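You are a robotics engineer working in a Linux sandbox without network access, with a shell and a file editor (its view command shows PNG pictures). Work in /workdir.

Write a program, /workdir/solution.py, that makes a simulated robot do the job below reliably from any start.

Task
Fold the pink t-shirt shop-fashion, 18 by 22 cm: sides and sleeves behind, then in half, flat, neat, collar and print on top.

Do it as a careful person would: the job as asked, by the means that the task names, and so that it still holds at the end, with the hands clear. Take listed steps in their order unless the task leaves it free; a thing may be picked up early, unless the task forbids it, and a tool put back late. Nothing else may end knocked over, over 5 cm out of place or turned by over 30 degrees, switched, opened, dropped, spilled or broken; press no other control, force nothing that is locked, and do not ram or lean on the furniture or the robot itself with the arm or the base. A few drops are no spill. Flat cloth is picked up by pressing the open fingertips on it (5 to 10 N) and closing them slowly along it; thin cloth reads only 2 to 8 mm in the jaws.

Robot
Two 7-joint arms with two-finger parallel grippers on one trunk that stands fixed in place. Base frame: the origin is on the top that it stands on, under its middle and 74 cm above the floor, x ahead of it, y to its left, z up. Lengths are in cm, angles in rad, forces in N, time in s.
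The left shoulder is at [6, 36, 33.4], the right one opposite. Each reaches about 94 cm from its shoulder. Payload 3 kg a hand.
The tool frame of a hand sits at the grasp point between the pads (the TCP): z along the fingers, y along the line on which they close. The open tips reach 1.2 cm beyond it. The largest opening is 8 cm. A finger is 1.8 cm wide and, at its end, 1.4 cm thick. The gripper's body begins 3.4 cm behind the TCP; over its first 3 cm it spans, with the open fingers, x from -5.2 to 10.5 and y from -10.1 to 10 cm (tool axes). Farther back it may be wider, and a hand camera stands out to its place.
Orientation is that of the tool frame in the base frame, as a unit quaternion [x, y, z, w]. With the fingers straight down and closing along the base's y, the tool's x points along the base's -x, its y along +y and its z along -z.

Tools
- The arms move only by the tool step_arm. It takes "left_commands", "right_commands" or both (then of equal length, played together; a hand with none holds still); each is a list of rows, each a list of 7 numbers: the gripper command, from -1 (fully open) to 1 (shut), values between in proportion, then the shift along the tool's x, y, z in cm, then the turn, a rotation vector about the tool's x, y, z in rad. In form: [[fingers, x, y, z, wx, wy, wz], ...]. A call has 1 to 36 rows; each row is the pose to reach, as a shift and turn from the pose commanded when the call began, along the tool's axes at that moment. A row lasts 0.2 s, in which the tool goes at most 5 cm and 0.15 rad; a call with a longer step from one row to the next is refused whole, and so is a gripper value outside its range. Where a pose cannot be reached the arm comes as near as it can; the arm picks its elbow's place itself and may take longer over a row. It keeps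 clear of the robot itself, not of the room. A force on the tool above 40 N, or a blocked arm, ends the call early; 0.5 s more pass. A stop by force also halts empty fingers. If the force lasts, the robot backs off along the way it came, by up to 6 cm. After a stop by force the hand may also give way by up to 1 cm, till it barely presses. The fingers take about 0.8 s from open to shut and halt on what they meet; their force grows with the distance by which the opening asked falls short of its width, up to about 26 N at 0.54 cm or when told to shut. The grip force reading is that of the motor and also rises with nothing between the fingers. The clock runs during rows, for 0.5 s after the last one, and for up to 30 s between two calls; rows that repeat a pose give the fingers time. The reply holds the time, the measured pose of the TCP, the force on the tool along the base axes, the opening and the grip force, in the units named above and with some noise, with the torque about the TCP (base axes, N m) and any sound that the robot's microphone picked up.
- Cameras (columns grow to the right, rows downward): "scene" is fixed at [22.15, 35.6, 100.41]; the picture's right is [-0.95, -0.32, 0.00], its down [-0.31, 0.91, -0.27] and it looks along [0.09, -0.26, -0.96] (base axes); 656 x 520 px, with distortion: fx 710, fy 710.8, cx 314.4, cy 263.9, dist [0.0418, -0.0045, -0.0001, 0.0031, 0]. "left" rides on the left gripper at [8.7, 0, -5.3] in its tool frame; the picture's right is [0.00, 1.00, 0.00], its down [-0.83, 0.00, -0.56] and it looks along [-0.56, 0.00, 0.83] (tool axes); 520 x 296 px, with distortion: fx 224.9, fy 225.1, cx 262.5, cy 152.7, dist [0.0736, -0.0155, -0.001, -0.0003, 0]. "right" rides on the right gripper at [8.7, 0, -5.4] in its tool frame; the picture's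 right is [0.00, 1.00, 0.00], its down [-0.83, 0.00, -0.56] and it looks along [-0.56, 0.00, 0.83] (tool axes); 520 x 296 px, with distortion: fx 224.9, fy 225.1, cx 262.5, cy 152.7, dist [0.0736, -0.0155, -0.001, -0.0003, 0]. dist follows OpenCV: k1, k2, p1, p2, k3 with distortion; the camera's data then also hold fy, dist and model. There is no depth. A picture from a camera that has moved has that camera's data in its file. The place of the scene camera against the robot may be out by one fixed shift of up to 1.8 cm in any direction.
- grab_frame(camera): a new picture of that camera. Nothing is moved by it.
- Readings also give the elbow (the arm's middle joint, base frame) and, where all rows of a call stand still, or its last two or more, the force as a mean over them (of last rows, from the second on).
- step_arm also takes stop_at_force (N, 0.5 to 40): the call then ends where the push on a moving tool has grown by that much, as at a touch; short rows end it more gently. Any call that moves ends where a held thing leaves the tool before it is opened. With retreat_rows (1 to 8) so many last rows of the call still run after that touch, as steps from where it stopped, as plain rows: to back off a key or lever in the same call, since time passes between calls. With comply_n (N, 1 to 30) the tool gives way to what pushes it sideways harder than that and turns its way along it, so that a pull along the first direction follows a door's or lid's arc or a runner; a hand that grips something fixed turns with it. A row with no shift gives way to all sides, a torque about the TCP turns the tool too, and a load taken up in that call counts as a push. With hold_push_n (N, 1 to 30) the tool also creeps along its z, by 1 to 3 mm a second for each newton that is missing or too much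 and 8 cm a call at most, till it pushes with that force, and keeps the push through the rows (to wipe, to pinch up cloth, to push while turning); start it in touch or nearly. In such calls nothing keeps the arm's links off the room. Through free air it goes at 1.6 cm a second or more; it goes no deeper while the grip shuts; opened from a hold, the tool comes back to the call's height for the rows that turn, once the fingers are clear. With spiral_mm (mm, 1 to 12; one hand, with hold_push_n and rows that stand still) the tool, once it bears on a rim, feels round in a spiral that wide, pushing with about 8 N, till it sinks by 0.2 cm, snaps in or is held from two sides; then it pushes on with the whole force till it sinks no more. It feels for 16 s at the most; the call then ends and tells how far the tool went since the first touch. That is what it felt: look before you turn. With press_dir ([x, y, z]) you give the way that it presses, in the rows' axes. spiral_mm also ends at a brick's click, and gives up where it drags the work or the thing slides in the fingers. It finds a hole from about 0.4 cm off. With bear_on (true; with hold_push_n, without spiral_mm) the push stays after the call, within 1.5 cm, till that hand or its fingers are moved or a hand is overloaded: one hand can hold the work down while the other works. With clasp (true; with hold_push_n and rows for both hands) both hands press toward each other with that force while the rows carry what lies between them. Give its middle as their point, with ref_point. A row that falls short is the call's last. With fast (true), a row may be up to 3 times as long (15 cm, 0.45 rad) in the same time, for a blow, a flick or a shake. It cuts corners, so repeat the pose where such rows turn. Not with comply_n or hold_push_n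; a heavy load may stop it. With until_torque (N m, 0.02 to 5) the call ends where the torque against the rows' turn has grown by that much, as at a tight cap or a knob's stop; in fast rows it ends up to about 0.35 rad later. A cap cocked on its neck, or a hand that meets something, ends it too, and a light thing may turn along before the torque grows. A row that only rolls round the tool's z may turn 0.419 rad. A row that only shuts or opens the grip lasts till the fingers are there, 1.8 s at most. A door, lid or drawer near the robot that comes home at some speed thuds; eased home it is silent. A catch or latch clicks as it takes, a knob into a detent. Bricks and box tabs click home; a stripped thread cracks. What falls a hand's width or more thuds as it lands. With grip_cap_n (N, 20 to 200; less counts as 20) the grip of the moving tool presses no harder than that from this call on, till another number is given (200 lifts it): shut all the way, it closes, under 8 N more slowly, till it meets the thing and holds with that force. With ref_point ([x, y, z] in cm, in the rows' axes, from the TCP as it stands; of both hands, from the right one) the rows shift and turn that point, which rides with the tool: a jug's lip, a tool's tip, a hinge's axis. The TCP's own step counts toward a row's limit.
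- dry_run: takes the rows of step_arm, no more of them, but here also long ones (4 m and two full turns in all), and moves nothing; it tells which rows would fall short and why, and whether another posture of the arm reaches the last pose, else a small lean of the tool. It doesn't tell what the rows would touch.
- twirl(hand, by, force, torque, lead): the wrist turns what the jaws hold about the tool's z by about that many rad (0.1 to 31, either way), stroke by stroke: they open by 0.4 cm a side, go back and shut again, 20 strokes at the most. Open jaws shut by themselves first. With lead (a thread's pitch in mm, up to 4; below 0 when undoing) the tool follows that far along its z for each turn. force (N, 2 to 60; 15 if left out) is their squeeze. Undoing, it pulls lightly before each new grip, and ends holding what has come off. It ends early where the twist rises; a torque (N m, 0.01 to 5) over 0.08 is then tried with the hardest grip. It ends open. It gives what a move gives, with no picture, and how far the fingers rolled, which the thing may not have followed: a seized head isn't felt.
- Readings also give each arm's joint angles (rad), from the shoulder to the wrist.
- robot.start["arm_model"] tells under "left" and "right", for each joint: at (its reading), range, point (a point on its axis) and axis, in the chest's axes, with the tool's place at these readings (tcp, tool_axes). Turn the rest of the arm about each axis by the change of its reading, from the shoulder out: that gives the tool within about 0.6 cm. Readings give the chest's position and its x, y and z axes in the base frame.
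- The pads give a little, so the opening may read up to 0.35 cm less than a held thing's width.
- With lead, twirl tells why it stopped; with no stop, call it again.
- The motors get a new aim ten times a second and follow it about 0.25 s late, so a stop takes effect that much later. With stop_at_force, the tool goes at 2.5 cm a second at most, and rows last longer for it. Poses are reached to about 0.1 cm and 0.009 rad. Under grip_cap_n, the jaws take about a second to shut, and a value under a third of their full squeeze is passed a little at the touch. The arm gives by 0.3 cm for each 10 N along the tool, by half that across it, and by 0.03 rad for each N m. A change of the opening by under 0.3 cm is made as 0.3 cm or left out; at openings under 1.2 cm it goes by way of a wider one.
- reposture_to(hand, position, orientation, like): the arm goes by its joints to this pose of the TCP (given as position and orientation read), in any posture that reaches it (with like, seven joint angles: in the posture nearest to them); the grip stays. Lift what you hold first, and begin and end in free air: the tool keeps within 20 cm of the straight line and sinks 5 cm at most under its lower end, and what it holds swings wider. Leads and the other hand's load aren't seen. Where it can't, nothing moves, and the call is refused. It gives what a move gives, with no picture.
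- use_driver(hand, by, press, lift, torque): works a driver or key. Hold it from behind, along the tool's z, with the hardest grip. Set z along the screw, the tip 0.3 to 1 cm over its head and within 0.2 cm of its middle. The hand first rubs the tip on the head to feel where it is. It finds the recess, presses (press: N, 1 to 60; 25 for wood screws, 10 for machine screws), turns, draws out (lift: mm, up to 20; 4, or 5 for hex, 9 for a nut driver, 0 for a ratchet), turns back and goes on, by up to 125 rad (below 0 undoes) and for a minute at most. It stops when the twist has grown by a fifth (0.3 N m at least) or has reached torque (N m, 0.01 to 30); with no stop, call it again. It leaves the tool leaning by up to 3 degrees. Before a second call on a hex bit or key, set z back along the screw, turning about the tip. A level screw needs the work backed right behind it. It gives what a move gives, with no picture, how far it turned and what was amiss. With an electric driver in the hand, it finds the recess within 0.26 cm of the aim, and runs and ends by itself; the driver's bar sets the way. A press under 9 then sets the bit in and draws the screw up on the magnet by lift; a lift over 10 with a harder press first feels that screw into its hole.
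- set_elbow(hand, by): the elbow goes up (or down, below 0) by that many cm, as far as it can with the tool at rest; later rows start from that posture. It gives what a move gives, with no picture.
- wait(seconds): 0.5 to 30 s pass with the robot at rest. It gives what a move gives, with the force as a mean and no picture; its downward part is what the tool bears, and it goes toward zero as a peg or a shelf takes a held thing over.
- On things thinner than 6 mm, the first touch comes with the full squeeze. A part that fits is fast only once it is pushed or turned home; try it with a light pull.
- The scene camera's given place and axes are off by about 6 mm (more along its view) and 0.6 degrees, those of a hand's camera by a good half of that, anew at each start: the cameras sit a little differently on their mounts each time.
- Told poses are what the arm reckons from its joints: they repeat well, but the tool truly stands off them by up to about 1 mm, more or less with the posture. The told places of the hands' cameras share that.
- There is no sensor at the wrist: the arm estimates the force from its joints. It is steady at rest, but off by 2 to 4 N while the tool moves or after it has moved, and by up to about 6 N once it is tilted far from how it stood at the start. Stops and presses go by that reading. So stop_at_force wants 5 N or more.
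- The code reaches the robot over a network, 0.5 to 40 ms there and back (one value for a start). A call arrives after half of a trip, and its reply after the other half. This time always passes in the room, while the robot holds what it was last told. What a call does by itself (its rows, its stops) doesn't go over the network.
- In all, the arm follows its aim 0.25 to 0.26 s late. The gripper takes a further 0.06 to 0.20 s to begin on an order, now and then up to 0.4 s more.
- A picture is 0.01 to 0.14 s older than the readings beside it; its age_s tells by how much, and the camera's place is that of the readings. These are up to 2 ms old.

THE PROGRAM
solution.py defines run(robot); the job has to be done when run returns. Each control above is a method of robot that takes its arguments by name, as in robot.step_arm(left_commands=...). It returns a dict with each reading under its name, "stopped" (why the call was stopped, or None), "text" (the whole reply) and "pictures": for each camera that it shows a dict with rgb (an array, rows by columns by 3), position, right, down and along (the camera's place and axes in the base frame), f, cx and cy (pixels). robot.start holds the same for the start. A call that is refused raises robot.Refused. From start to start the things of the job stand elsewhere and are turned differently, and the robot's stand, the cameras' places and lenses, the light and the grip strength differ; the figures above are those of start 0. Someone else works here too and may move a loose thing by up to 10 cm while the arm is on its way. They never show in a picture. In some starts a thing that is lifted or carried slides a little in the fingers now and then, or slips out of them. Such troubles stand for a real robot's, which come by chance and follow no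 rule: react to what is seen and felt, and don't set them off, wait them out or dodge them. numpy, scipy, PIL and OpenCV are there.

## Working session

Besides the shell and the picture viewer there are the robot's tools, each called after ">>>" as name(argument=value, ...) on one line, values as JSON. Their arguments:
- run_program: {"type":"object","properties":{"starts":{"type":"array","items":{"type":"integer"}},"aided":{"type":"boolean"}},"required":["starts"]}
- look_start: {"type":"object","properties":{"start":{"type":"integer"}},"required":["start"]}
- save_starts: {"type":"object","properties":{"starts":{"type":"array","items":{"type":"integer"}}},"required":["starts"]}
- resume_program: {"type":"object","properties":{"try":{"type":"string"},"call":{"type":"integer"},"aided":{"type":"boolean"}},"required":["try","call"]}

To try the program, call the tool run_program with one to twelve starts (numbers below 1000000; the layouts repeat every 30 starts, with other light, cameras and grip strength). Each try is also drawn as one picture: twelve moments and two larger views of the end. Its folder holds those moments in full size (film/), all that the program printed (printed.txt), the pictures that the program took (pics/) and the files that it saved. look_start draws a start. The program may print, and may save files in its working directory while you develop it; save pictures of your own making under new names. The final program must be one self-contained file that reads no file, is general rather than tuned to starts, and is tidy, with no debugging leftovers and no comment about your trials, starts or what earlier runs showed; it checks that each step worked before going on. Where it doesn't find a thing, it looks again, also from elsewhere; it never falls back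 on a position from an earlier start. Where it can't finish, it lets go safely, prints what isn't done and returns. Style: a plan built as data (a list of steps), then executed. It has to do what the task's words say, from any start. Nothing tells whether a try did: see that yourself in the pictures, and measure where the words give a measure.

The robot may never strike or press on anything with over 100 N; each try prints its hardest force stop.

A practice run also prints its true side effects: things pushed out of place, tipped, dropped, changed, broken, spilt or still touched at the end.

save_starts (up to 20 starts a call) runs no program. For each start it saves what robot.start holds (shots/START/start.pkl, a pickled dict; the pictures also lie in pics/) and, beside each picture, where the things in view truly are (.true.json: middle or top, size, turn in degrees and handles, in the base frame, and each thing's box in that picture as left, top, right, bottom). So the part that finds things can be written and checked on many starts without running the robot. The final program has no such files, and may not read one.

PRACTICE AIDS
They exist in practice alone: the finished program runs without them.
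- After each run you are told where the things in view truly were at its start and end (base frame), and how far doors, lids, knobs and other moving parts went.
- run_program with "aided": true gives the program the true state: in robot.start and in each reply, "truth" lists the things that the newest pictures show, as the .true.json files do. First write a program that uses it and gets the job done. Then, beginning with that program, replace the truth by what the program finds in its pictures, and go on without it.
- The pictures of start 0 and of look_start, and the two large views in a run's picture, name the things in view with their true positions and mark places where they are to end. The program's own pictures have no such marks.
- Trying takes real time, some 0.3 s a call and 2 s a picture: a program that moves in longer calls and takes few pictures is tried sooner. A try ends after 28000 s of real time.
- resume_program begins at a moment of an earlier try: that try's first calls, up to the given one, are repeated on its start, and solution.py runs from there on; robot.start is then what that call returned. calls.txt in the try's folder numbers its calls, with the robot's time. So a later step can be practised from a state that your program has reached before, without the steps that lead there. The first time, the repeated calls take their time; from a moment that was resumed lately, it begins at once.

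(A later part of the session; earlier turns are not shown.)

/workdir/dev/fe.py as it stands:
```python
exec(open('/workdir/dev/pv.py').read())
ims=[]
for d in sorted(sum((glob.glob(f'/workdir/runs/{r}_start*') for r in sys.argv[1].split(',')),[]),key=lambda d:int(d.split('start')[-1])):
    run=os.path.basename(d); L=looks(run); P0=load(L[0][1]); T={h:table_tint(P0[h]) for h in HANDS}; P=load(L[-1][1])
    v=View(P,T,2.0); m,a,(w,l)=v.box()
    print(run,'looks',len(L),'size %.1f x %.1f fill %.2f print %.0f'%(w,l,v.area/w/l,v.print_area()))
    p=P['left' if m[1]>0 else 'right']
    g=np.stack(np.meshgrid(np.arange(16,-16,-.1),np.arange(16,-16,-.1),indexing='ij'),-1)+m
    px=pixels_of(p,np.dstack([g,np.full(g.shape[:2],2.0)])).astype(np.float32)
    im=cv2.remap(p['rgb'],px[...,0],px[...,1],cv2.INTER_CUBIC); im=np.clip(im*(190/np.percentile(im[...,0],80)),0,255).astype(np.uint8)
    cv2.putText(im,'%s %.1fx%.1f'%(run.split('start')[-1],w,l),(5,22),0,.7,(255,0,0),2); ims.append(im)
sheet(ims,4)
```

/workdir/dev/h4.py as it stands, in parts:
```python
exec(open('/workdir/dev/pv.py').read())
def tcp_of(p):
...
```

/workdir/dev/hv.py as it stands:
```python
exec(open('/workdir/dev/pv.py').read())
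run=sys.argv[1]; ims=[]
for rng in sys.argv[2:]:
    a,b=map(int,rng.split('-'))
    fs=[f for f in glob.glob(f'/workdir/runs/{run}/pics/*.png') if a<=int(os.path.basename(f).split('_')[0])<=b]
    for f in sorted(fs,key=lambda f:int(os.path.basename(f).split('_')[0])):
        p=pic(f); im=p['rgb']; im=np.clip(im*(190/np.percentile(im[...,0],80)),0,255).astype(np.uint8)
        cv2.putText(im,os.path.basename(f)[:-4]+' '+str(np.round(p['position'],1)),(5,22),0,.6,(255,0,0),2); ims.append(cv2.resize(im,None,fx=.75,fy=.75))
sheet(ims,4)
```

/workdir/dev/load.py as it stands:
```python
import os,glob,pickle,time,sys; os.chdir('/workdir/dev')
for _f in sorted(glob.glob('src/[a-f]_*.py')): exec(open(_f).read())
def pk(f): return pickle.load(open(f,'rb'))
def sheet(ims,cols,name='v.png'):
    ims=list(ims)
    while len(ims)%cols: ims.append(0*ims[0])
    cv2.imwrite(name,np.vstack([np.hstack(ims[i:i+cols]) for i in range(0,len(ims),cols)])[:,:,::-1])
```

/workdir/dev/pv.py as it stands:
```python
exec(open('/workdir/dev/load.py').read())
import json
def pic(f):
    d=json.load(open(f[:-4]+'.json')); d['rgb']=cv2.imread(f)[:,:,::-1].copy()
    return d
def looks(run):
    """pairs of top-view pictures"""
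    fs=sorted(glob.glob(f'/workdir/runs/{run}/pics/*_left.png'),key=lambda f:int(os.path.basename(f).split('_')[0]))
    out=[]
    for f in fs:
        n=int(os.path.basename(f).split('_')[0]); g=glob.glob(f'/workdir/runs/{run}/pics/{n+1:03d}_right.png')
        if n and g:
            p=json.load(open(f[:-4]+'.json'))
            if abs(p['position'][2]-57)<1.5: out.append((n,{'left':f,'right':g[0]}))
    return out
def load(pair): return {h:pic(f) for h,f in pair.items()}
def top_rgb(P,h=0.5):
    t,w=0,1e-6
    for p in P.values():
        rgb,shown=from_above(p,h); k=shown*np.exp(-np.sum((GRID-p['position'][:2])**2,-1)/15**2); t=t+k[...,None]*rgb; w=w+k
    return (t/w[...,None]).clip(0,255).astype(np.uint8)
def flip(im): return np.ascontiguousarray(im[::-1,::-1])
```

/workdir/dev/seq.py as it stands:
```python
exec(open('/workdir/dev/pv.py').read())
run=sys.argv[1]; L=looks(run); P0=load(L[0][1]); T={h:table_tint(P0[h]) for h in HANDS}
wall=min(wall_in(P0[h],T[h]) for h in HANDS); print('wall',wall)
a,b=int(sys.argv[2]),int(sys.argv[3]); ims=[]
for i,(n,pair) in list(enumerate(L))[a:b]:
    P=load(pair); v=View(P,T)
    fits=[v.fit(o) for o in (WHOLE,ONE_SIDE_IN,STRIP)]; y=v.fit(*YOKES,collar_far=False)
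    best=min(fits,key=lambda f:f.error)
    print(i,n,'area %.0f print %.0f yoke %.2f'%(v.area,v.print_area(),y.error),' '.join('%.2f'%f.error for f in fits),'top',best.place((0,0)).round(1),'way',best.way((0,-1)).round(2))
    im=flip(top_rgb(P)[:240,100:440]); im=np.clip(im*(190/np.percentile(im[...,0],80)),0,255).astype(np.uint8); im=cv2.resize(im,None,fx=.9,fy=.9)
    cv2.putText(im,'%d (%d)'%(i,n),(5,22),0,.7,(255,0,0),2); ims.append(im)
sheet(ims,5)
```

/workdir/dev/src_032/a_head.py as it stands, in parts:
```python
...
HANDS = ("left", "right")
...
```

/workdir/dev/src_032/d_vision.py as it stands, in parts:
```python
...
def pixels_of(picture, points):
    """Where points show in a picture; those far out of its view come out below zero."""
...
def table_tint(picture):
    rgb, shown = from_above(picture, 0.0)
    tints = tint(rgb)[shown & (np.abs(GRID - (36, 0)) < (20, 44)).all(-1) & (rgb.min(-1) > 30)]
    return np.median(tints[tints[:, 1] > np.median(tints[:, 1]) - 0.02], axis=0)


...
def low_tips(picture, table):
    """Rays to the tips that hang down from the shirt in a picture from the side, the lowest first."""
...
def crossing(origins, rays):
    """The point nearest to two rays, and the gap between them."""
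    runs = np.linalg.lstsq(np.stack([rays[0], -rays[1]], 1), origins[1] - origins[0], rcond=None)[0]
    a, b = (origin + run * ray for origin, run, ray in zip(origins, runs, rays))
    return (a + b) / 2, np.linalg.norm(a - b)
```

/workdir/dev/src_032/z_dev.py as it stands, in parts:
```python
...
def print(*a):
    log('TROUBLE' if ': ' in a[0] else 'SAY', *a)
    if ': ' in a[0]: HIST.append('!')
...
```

View /workdir/dev/v1.png

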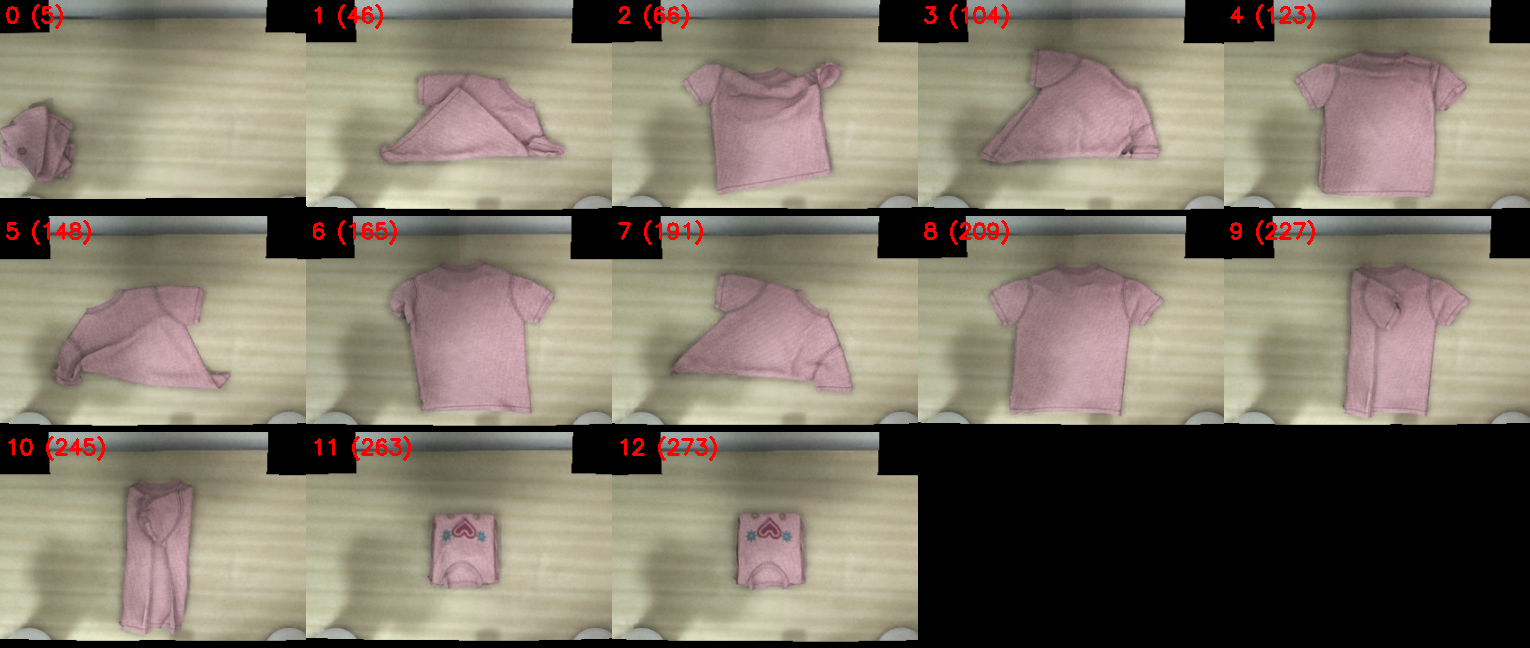

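View /workdir/dev/v.png

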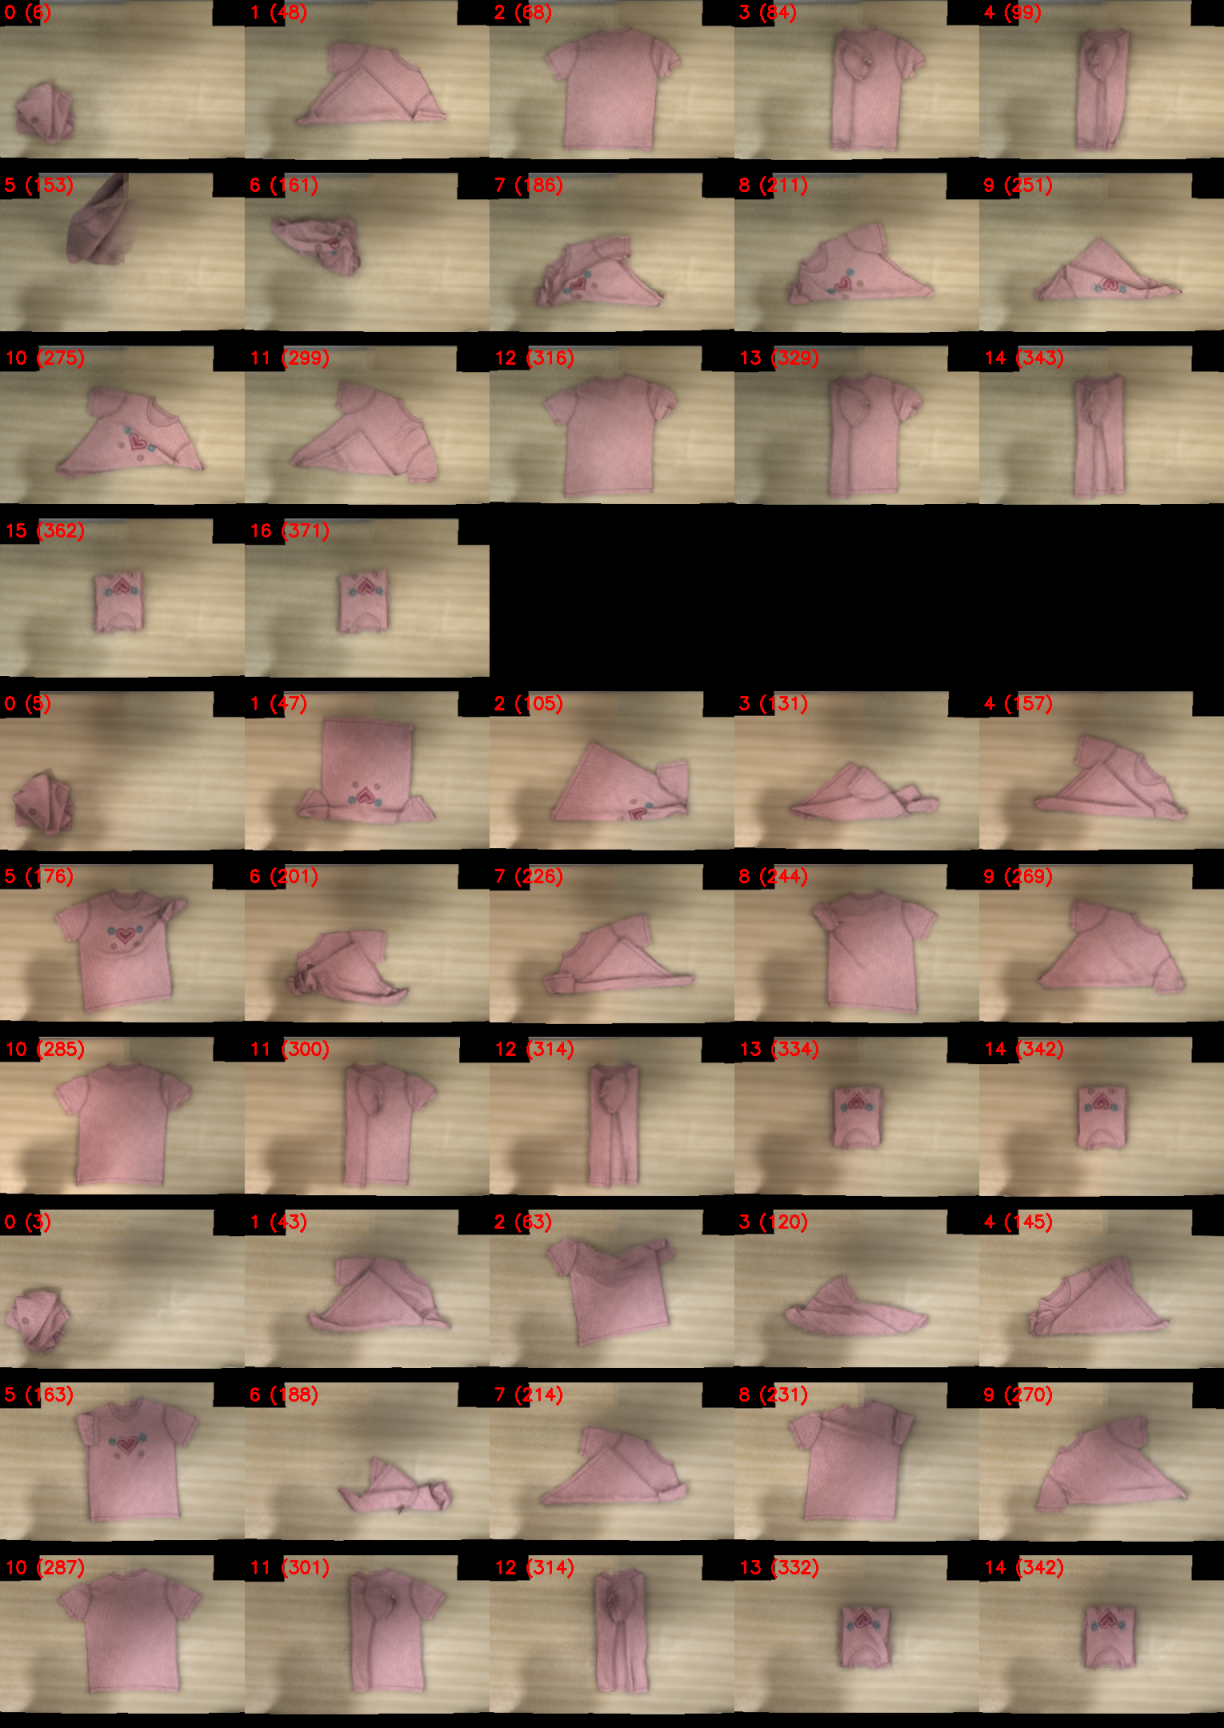

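```bash
cd /workdir/dev; python hv.py 032_start167 101-162; python seq.py 032_start167 2 7 >/tmp/o; cat /tmp/o; python hv.py 032_start167 101-162; ls ../runs/032_start167/film; sed -n 85,140p ../runs/032_start167/calls.txt | tr '\n' ';'
```

```text
wall 68.25
2 68 area 1401 print 0 yoke 0.55 0.98 2.62 4.92 top [59.2  1.1] way [ 1.   -0.02]
3 84 area 1043 print 0 yoke 1.76 4.36 0.98 2.64 top [59.5  0.1] way [ 1.   -0.05]
4 99 area 682 print 0 yoke 1.58 8.54 4.98 1.22 top [59.2 -0.2] way [ 1.   -0.08]
5 153 area 414 print 0 yoke 1.61 10.31 7.51 4.37 top [74.  -1.2] way [ 0.92 -0.4 ]
6 161 area 400 print 1 yoke 2.34 10.36 7.88 5.33 top [54.  39.7] way [0.37 0.93]
00_0s.png
01_28s.png
02_57s.png
03_92s.png
04_121s.png
05_153s.png
06_200s.png
07_251s.png
08_314s.png
09_426s.png
10_535s.png
11_637s.png
85 154.4 s step_arm;86 155.9 s step_arm;87 157.6 s step_arm;88 163.1 s step_arm;89 165.8 s reposture_to;90 167.8 s step_arm;91 167.8 s grab_frame;92 169.1 s step_arm;93 169.1 s grab_frame;94 176.8 s step_arm;95 179.9 s step_arm;96 183.8 s step_arm;97 185.6 s reposture_to;98 187.5 s step_arm;99 187.5 s grab_frame;100 189.0 s step_arm;101 189.0 s grab_frame;102 192.9 s step_arm;103 195.6 s step_arm;104 199.5 s step_arm;105 201.9 s reposture_to;106 204.5 s step_arm;107 204.5 s grab_frame;108 205.9 s step_arm;109 205.9 s grab_frame;110 213.6 s step_arm;111 216.6 s step_arm;112 220.3 s step_arm;113 221.9 s reposture_to;114 223.8 s step_arm;115 223.8 s grab_frame;116 225.1 s step_arm;117 225.1 s grab_frame;118 228.7 s step_arm;119 233.4 s step_arm;120 237.1 s step_arm;121 239.6 s step_arm;122 242.1 s step_arm;123 244.0 s reposture_to;124 244.7 s step_arm;125 244.7 s grab_frame;126 244.8 s grab_frame;127 246.6 s step_arm;128 248.8 s step_arm;129 250.9 s step_arm;130 252.5 s reposture_to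;131 253.2 s step_arm;132 253.2 s grab_frame;133 253.2 s grab_frame;134 255.1 s step_arm;135 255.1 s dry_run;136 260.2 s step_arm;137 260.2 s grab_frame;138 261.6 s step_arm;139 263.1 s step_arm;140 264.9 s step_arm;
```

View /workdir/dev/v.png

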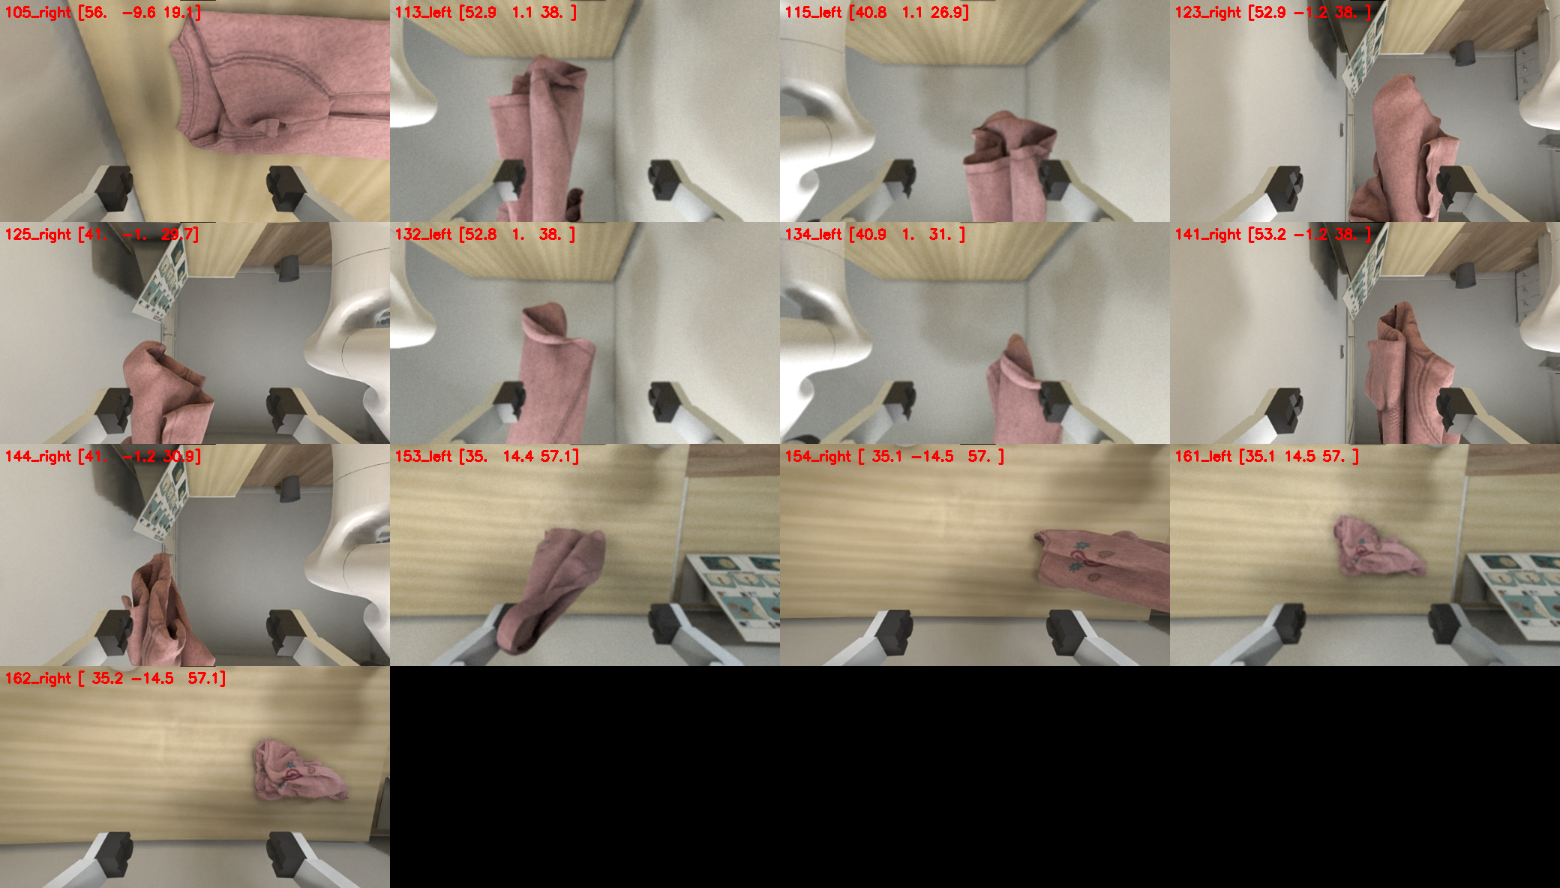

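>>> run_program(starts=[164,171,172,173,174,175,176,177,178,179,184,187], aided=false)

```text
start 164: the program ran to its end; ended at 185 s after 101 calls; force stops 0; side effects: none; picture: runs/033_start164/film.png
truly, at the start (base frame, cm): pink t-shirt middle [25.0, 52.7, 2.2], its own corners (two of the hem, then the upper outer ends) [[25.1, 47.2, 0.3], [24.6, 53.4, 0.2], [32.0, 53.3, 0.1], [12.7, 53.3, 0.2]], the middle of its top edge [23.6, 58.4, 0.2], 22% lying open
truly, at the end (base frame, cm): pink t-shirt middle [38.8, -3.2, 1.2], its own corners (two of the hem, then the upper outer ends) [[27.8, -6.3, 1.6], [28.9, 0.9, 1.4], [38.5, -7.4, 1.5], [39.7, -5.0, 0.5]], the middle of its top edge [28.6, -0.2, 0.8], 26% lying open
The shirt is folded.

start 171: the program ran to its end; ended at 193 s after 103 calls; force stops 0; side effects: none; picture: runs/033_start171/film.png
truly, at the start (base frame, cm): pink t-shirt middle [38.0, 40.4, 2.2], its own corners (two of the hem, then the upper outer ends) [[41.0, 35.7, 0.3], [37.4, 40.8, 0.2], [43.7, 44.5, 0.1], [27.2, 34.5, 0.2]], the middle of its top edge [33.9, 44.5, 0.2], 22% lying open
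truly, at the end (base frame, cm): pink t-shirt middle [38.9, 0.7, 1.2], its own corners (two of the hem, then the upper outer ends) [[29.6, -2.8, 1.3], [28.6, 3.5, 0.9], [38.3, -3.5, 1.4], [37.8, 2.8, 1.1]], the middle of its top edge [28.1, 0.4, 0.7], 25% lying open
The shirt is folded.

start 172: the program ran to its end; ended at 181 s after 102 calls; force stops 0; side effects: none; picture: runs/033_start172/film.png
truly, at the start (base frame, cm): pink t-shirt middle [36.0, 33.7, 2.2], its own corners (two of the hem, then the upper outer ends) [[40.1, 30.0, 0.3], [35.3, 33.8, 0.2], [40.3, 39.2, 0.1], [27.2, 25.0, 0.2]], the middle of its top edge [30.9, 36.5, 0.2], 22% lying open; gear clock leaflet middle [60.4, 76.5, 9.3], turned -90.0 degrees
truly, at the end (base frame, cm): pink t-shirt middle [37.9, 1.1, 1.2], its own corners (two of the hem, then the upper outer ends) [[27.8, -1.3, 0.7], [27.5, 3.9, 0.9], [35.8, -1.6, 1.2], [36.7, 5.0, 0.9]], the middle of its top edge [27.5, 1.3, 0.7], 25% lying open
The shirt is folded.

start 173: the program ran to its end; ended at 220 s after 118 calls; force stops 0; side effects: none; picture: runs/033_start173/film.png
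truly, at the start (base frame, cm): pink t-shirt middle [31.9, 46.4, 2.2], its own corners (two of the hem, then the upper outer ends) [[34.8, 41.7, 0.3], [31.3, 46.7, 0.2], [37.6, 50.4, 0.1], [21.0, 40.7, 0.2]], the middle of its top edge [27.9, 50.5, 0.2], 22% lying open
truly, at the end (base frame, cm): pink t-shirt middle [38.8, 0.7, 1.2], its own corners (two of the hem, then the upper outer ends) [[29.9, -0.3, 1.5], [29.1, 4.1, 1.4], [38.8, -2.5, 1.3], [37.7, 5.9, 0.9]], the middle of its top edge [27.8, 1.2, 0.6], 25% lying open
The shirt is folded.

start 174: the program ran to its end; ended at 396 s after 221 calls; force stops 0; side effects: none; picture: runs/033_start174/film.png
truly, at the start (base frame, cm): pink t-shirt middle [33.1, 31.6, 2.2], its own corners (two of the hem, then the upper outer ends) [[33.6, 26.1, 0.3], [32.7, 32.2, 0.2], [40.1, 32.6, 0.1], [20.8, 31.4, 0.2]], the middle of its top edge [31.4, 37.1, 0.2], 22% lying open; gear clock leaflet middle [60.4, 76.5, 9.3], turned -90.0 degrees
truly, at the end (base frame, cm): pink t-shirt middle [40.3, 0.8, 1.2], its own corners (two of the hem, then the upper outer ends) [[30.5, -2.9, 1.1], [29.3, 3.6, 1.4], [38.8, -4.6, 1.3], [38.3, 1.7, 0.5]], the middle of its top edge [29.8, 1.6, 0.9], 26% lying open
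spread the shirt out: the hanging shirt's corner could not be caught
The shirt is folded.

start 175: the program ran to its end; ended at 289 s after 149 calls; force stops 0; side effects: none; picture: runs/033_start175/film.png
truly, at the start (base frame, cm): pink t-shirt middle [35.0, 26.2, 2.2], its own corners (two of the hem, then the upper outer ends) [[37.4, 21.2, 0.3], [34.4, 26.6, 0.2], [41.2, 29.6, 0.1], [23.6, 21.6, 0.1]], the middle of its top edge [31.4, 30.7, 0.2], 22% lying open; gear clock leaflet middle [60.3, 76.5, 9.3], turned -90.0 degrees
truly, at the end (base frame, cm): pink t-shirt middle [38.6, 2.3, 1.2], its own corners (two of the hem, then the upper outer ends) [[29.6, -1.4, 1.4], [28.7, 4.2, 0.6], [37.5, 0.3, 0.9], [36.7, 3.5, 0.6]], the middle of its top edge [27.9, 1.2, 0.2], 26% lying open
The shirt is folded.

start 176: the program ran to its end; ended at 197 s after 106 calls; force stops 0; side effects: none; picture: runs/033_start176/film.png
truly, at the start (base frame, cm): pink t-shirt middle [29.0, 20.0, 2.2], its own corners (two of the hem, then the upper outer ends) [[32.0, 15.3, 0.3], [28.4, 20.3, 0.2], [34.7, 24.1, 0.1], [18.2, 14.1, 0.2]], the middle of its top edge [24.9, 24.1, 0.2], 22% lying open; gear clock leaflet middle [55.4, 71.5, 9.3], turned -90.0 degrees
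truly, at the end (base frame, cm): pink t-shirt middle [40.6, 1.5, 1.1], its own corners (two of the hem, then the upper outer ends) [[30.4, -1.1, 0.9], [30.1, 4.7, 1.5], [38.3, -2.8, 1.2], [40.0, 4.5, 0.9]], the middle of its top edge [29.6, 2.3, 1.1], 27% lying open
The shirt is folded.

start 177: the program ran to its end; ended at 519 s after 285 calls; force stops 0; side effects: none; picture: runs/033_start177/film.png
truly, at the start (base frame, cm): pink t-shirt middle [35.3, 44.6, 2.2], its own corners (two of the hem, then the upper outer ends) [[38.6, 40.1, 0.3], [34.6, 44.9, 0.2], [40.7, 49.1, 0.1], [24.9, 37.9, 0.2]], the middle of its top edge [30.9, 48.4, 0.2], 22% lying open
truly, at the end (base frame, cm): pink t-shirt middle [38.6, 1.5, 1.1], its own corners (two of the hem, then the upper outer ends) [[28.4, -2.2, 1.4], [28.8, 3.6, 1.1], [38.3, -0.5, 0.9], [35.6, 6.3, 0.8]], the middle of its top edge [27.5, 2.2, 1.3], 26% lying open
spread the shirt out: the hanging shirt's corner could not be caught
spread the shirt out: the hanging shirt's corner could not be caught
The shirt is folded.

start 178: the program ran to its end; ended at 362 s after 189 calls; force stops 0; side effects: none; picture: runs/033_start178/film.png
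truly, at the start (base frame, cm): pink t-shirt middle [34.8, 22.8, 2.2], its own corners (two of the hem, then the upper outer ends) [[36.3, 17.4, 0.3], [34.3, 23.3, 0.2], [41.5, 25.0, 0.1], [22.8, 20.4, 0.2]], the middle of its top edge [32.2, 27.9, 0.2], 22% lying open; gear clock leaflet middle [60.4, 71.5, 9.3], turned -90.0 degrees
truly, at the end (base frame, cm): pink t-shirt middle [39.5, -1.8, 1.2], its own corners (two of the hem, then the upper outer ends) [[29.3, -2.9, 0.9], [30.2, 2.4, 1.4], [37.9, -6.6, 1.2], [37.6, 1.3, 0.5]], the middle of its top edge [29.2, 0.1, 1.2], 25% lying open
The shirt is folded.

start 179: the program ran to its end; ended at 283 s after 149 calls; force stops 0; side effects: none; picture: runs/033_start179/film.png
truly, at the start (base frame, cm): pink t-shirt middle [32.0, 26.3, 2.2], its own corners (two of the hem, then the upper outer ends) [[33.2, 20.8, 0.3], [31.6, 26.8, 0.2], [38.8, 28.2, 0.1], [19.9, 24.4, 0.2]], the middle of its top edge [29.6, 31.5, 0.2], 22% lying open
truly, at the end (base frame, cm): pink t-shirt middle [38.7, 1.7, 1.2], its own corners (two of the hem, then the upper outer ends) [[30.4, 0.2, 0.9], [28.1, 3.7, 0.5], [37.0, -3.0, 1.3], [38.4, 5.4, 0.9]], the middle of its top edge [27.8, 1.3, 0.3], 25% lying open
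The shirt is folded.

start 184: the program ran to its end; ended at 280 s after 142 calls; force stops 0; side effects: none; picture: runs/033_start184/film.png
truly, at the start (base frame, cm): pink t-shirt middle [33.5, 23.7, 2.2], its own corners (two of the hem, then the upper outer ends) [[37.1, 19.4, 0.3], [32.9, 24.0, 0.2], [38.7, 28.5, 0.1], [23.5, 16.6, 0.2]], the middle of its top edge [29.0, 27.3, 0.2], 22% lying open; gear clock leaflet middle [60.3, 71.5, 9.3], turned -90.0 degrees
truly, at the end (base frame, cm): pink t-shirt middle [38.7, -1.8, 1.2], its own corners (two of the hem, then the upper outer ends) [[29.0, -3.4, 1.3], [29.6, 2.1, 1.0], [36.5, -5.3, 1.4], [38.1, 1.4, 0.8]], the middle of its top edge [28.4, 0.1, 0.3], 26% lying open
The shirt is folded.

start 187: the program ran to its end; ended at 265 s after 142 calls; force stops 0; side effects: none; picture: runs/033_start187/film.png
truly, at the start (base frame, cm): pink t-shirt middle [33.1, 37.6, 2.2], its own corners (two of the hem, then the upper outer ends) [[36.2, 33.0, 0.3], [32.4, 37.9, 0.2], [38.7, 41.9, 0.1], [22.5, 31.4, 0.1]], the middle of its top edge [28.9, 41.6, 0.2], 22% lying open; gear clock leaflet middle [60.4, 76.5, 9.3], turned -90.0 degrees
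truly, at the end (base frame, cm): pink t-shirt middle [39.5, -0.7, 1.3], its own corners (two of the hem, then the upper outer ends) [[32.7, -4.4, 1.9], [28.7, 2.2, 0.5], [39.2, -3.3, 1.3], [39.3, 3.1, 0.8]], the middle of its top edge [29.4, -0.8, 0.7], 25% lying open
The shirt is folded.
```

```bash
cd /workdir/dev; python fe.py 033
```

```text
033_start164 looks 7 size 19.0 x 21.0 fill 0.93 print 33
033_start171 looks 7 size 18.0 x 21.8 fill 0.92 print 28
033_start172 looks 7 size 18.1 x 21.8 fill 0.92 print 26
033_start173 looks 7 size 18.1 x 22.3 fill 0.92 print 32
033_start174 looks 10 size 18.8 x 21.5 fill 0.93 print 32
033_start175 looks 9 size 18.3 x 22.2 fill 0.91 print 32
033_start176 looks 7 size 19.3 x 21.8 fill 0.92 print 34
033_start177 looks 11 size 18.8 x 21.9 fill 0.92 print 28
033_start178 looks 10 size 18.1 x 21.6 fill 0.92 print 33
033_start179 looks 9 size 18.1 x 21.9 fill 0.92 print 29
033_start184 looks 9 size 18.4 x 21.6 fill 0.91 print 28
033_start187 looks 9 size 18.0 x 21.2 fill 0.94 print 33
```

View /workdir/dev/v.png

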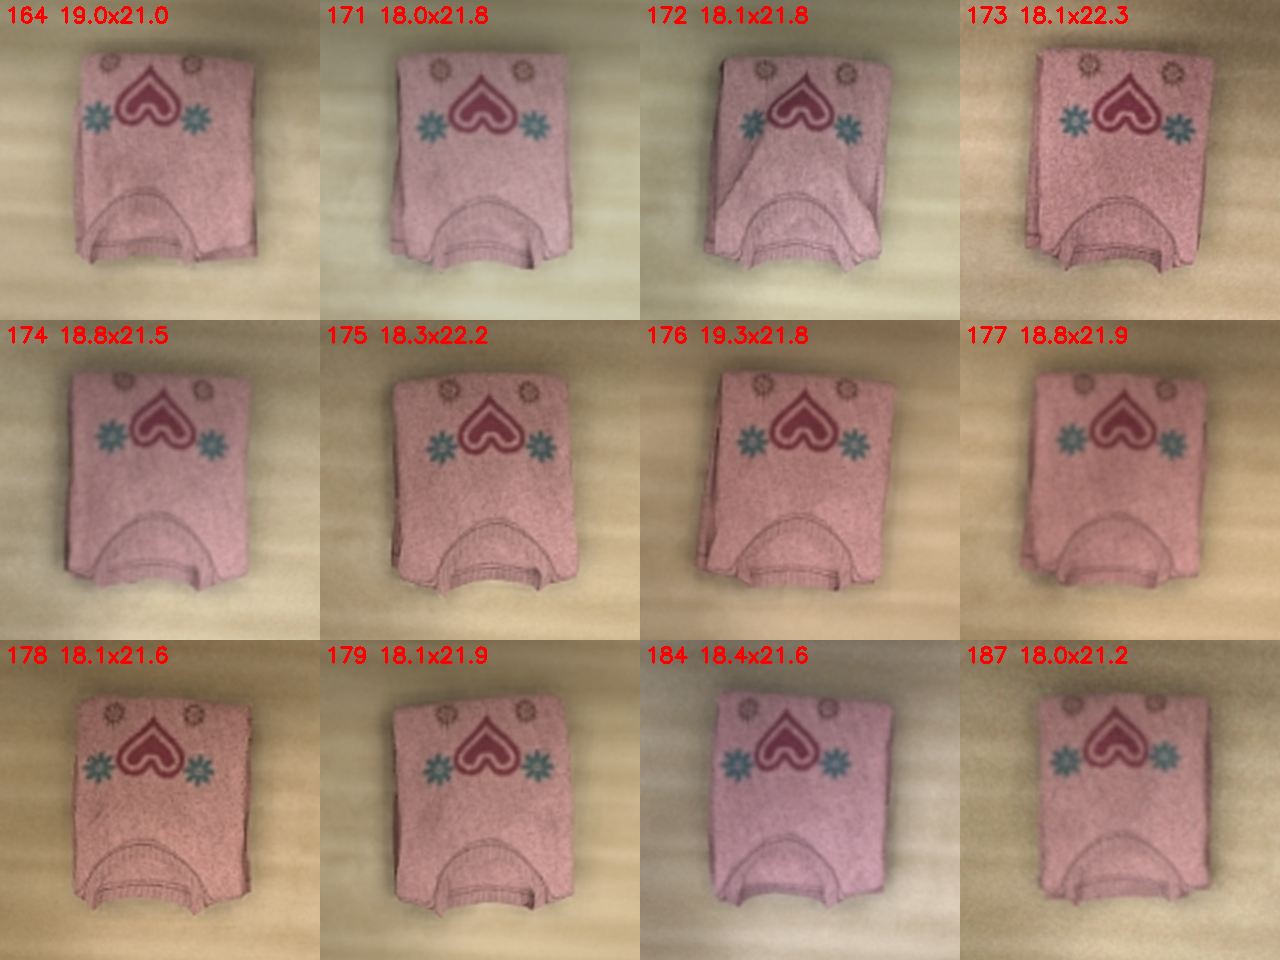

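```bash
cd /workdir/dev; cat > cv.py <<'EOF'
exec(open('/workdir/dev/pv.py').read())
run=sys.argv[1]; L=looks(run); P0=load(L[0][1]); T={h:table_tint(P0[h]) for h in HANDS}
print([n for n,_ in L]); ims=[]; prev=None
for f in sorted(glob.glob(f'/workdir/runs/{run}/pics/*.png'),key=lambda f:int(os.path.basename(f).split('_')[0])):
    n,h=os.path.basename(f)[:-4].split('_'); n=int(n)
    if h=='scene' or n==0 or not int(sys.argv[2])<=n<=int(sys.argv[3]): continue
    p=pic(f)
    if abs(p['along'][2])>.3: continue
    tips=low_tips(p,T[h]); im=np.clip(p['rgb']*(190/np.percentile(p['rgb'][...,0],80)),0,255).astype(np.uint8)
    for k,t in enumerate(tips):
        c=pixels_of(p,(np.array(p['position'])+30*t)[None])[0]; cv2.circle(im,(int(c[0]),int(c[1])),5,(0,0,255) if k else (0,255,0),2)
    if p['position'][0]<46 and prev and tips and prev[1]:
        cs=[crossing([np.array(prev[0]['position']),np.array(p['position'])],(a,b)) for a in prev[1] for b in tips if b[2]<tips[0][2]+.03]
        print(n,h,[(c.round(1).tolist(),round(g,1)) for c,g in sorted(cs,key=lambda c:c[1])[:2]])
    prev=(p,tips); cv2.putText(im,f'{n} {h}',(5,22),0,.8,(255,0,0),2); ims.append(cv2.resize(im[:,100:420],None,fx=.6,fy=.6))
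sheet(ims,8)
EOF
python cv.py 033_start177 0 400; cp v.png v1.png; python cv.py 033_start174 0 400
```

```text
[5, 45, 100, 198, 224, 256, 273, 287, 301, 318, 326]
24 right [([48.3, 29.6, 33.6], np.float64(0.1)), ([45.2, 16.7, 36.2], np.float64(4.3))]
34 left [([47.9, -28.8, 27.5], np.float64(0.1)), ([45.5, -9.4, 34.2], np.float64(12.7))]
62 right [([40.1, 25.0, 24.0], np.float64(2.7))]
69 right [([38.9, 27.0, 24.2], np.float64(3.0))]
76 right [([43.5, 25.1, 23.6], np.float64(2.7)), ([46.8, -1.8, 31.9], np.float64(16.9))]
83 right [([39.2, 27.3, 23.8], np.float64(3.8))]
90 right [([40.9, 25.2, 23.7], np.float64(2.9))]
118 right [([45.2, 21.1, 40.6], np.float64(0.2))]
128 left [([48.4, -19.9, 28.8], np.float64(1.3)), ([46.0, -15.8, 30.7], np.float64(6.0))]
134 left [([47.9, -20.5, 29.0], np.float64(1.2)), ([46.0, -10.2, 34.2], np.float64(12.4))]
144 left [([49.8, -27.7, 28.5], np.float64(0.5)), ([45.9, -18.1, 30.9], np.float64(4.4))]
153 right [([50.3, 23.8, 31.0], np.float64(0.2)), ([46.3, 10.3, 35.5], np.float64(10.0))]
163 left [([50.5, -35.7, 28.1], np.float64(3.4)), ([46.3, -6.0, 35.2], np.float64(13.3))]
169 left [([49.8, -26.8, 28.6], np.float64(1.6)), ([45.8, -10.5, 34.5], np.float64(12.0))]
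176 left [([47.1, -37.5, 28.3], np.float64(1.7))]
182 left [([50.7, -30.5, 28.3], np.float64(2.5)), ([46.6, -5.9, 34.8], np.float64(13.7))]
189 left [([48.7, -36.8, 28.1], np.float64(2.1)), ([45.2, -24.2, 30.4], np.float64(2.2))]
214 left [([43.0, -24.7, 26.9], np.float64(0.2))]
239 left [([56.0, -24.5, 26.9], np.float64(0.3)), ([47.8, -13.1, 29.4], np.float64(6.2))]
248 left [([52.3, -21.1, 26.6], np.float64(0.1)), ([47.3, -14.2, 29.0], np.float64(5.9))]
[5, 46, 109, 145, 187, 204, 218, 232, 250, 259]
25 right [([49.4, 25.5, 37.7], np.float64(0.0)), ([41.5, 24.7, 37.5], np.float64(0.1))]
35 left [([45.9, -23.3, 27.6], np.float64(0.2)), ([46.9, 2.5, 31.8], np.float64(16.0))]
65 right [([48.0, 14.8, 28.9], np.float64(4.2)), ([48.2, 11.0, 33.3], np.float64(12.6))]
72 right [([52.3, 20.5, 27.4], np.float64(0.2)), ([48.3, 5.6, 33.4], np.float64(15.2))]
82 right [([49.2, 20.9, 27.8], np.float64(2.0)), ([46.5, 15.4, 28.9], np.float64(4.5))]
89 right [([53.1, 22.6, 27.3], np.float64(0.4)), ([48.9, 16.4, 28.5], np.float64(4.0))]
99 right [([49.1, 20.3, 27.9], np.float64(2.2)), ([48.1, 18.3, 28.2], np.float64(2.9))]
125 right [([40.4, 26.8, 31.4], np.float64(0.0)), ([49.1, 20.0, 30.9], np.float64(0.0))]
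135 left [([46.1, -25.1, 27.6], np.float64(0.1)), ([51.0, -47.5, 27.5], np.float64(0.8))]
162 left [([42.5, -32.5, 24.5], np.float64(1.9))]
168 left [([43.8, -29.9, 25.2], np.float64(0.3))]
177 left [([40.5, -28.1, 24.8], np.float64(0.1)), ([41.7, -35.1, 23.5], np.float64(3.3))]
```

View /workdir/dev/v1.png

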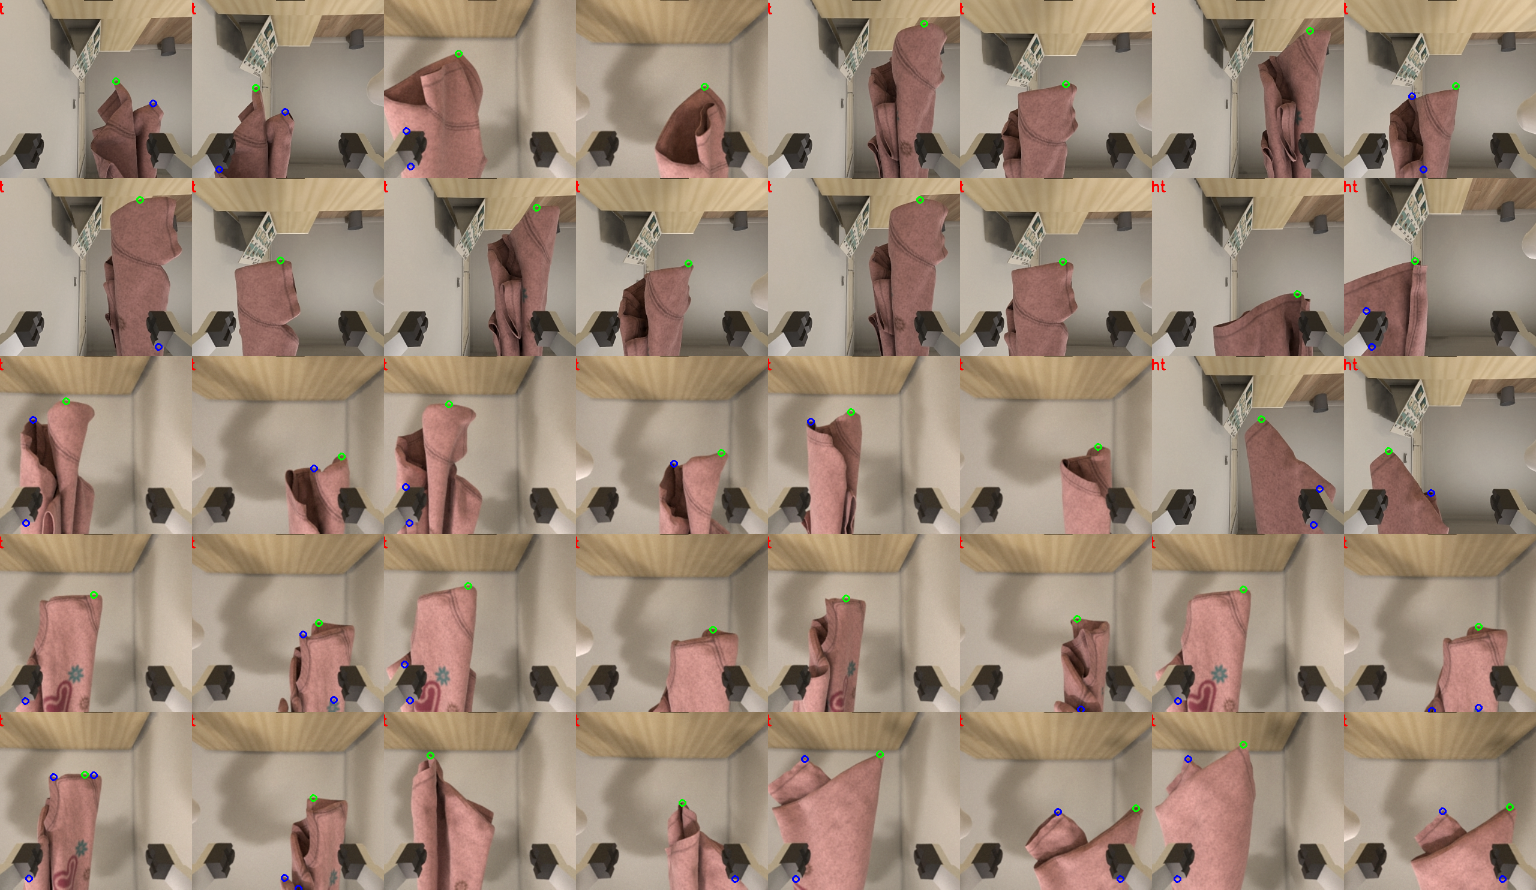

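View /workdir/dev/v.png

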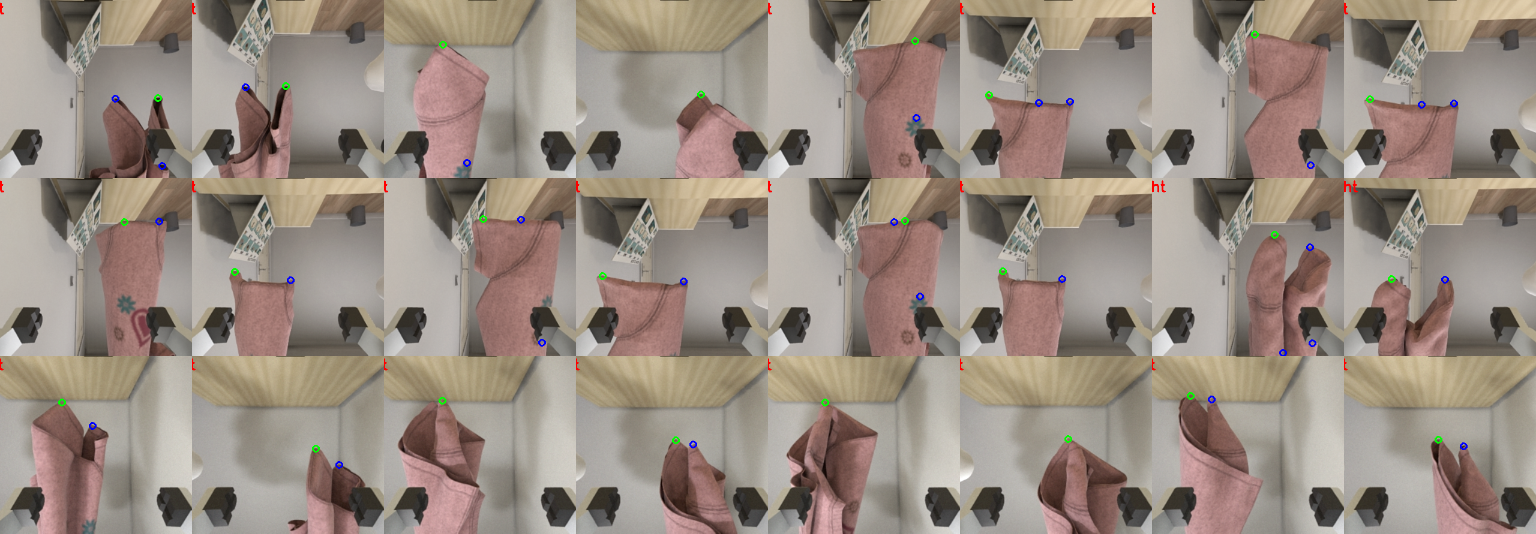

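```bash
cd /workdir; cmp solution.py runs/033_start187/solution.py && cmp solution.py runs/032_start150/solution.py && echo identical; grep -nE "open\(|pickle|truth|imwrite|trial|import os" solution.py; cat runs/03[23]_*/printed.txt | sort | uniq -c; tail -48 solution.py
```

```text
identical
     24 The shirt is folded.
      1 fold the left side behind: stopped in row 9 (left hand): the arm was blocked (arm near the other arm); the commanded pose is now the measured one
      1 spread the shirt out: the arms cannot get at the shirt
      3 spread the shirt out: the hanging shirt's corner could not be caught
    act: Callable
    worked: Callable
    tries: int = 3


PLAN = [
    Step("spread the shirt out", Folder.spread, Folder.is_spread),
    Step("lay it flat on its face", Folder.lay_flat, lambda f: f.lies_like(WHOLE, 1.1), tries=1),
    Step("fold the left side behind", lambda f: f.fold_side(WHOLE, 1), lambda f: f.lies_like(ONE_SIDE_IN, 1.2)),
    Step("fold the right side behind", lambda f: f.fold_side(ONE_SIDE_IN, -1), lambda f: f.lies_like(STRIP, 1.0)),
    Step("fold it in half", Folder.fold_in_half, lambda f: f.is_folded(2.2, 0.86)),
    Step("pat it flat", Folder.pat_flat, lambda f: f.is_folded(1.5, 0.89), tries=2),
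]


def attempt(folder, step=None):
    """Try a step, and end with empty hands and a new view of the shirt; False if there is none to be had."""
    troubled = False
    for _ in range(4):
        try:
            if troubled:
                folder.let_go()
            elif step:
                step.act(folder)
            folder.look()
            return True
        except Trouble as why:
            print(f"{step.name if step else 'look for the shirt'}: {why}")
            troubled = True
    return False


def run(robot):
    """Work through the plan; after each step, go on from the last one whose result is there to be seen.

    Once the time is up, a round that is under way is finished, but no new one is begun.
    """
    folder, done, failures = Folder(robot), 0, Counter()
    seen = attempt(folder)
    while seen and done < len(PLAN) and (done or folder.rig.reading["time_s"] < TIME_ALLOWED_S):
        tried, step = done, PLAN[done]
        seen = attempt(folder, step)
        done = next((k + 1 for k in range(tried, -1, -1) if seen and PLAN[k].worked(folder)), 0)
        if done <= tried:
            failures[tried] += 1
            if failures[tried] % step.tries == 0:
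                done = 0
    print("Not done: " + ", ".join(step.name for step in PLAN[done:]) if PLAN[done:] else "The shirt is folded.")
```

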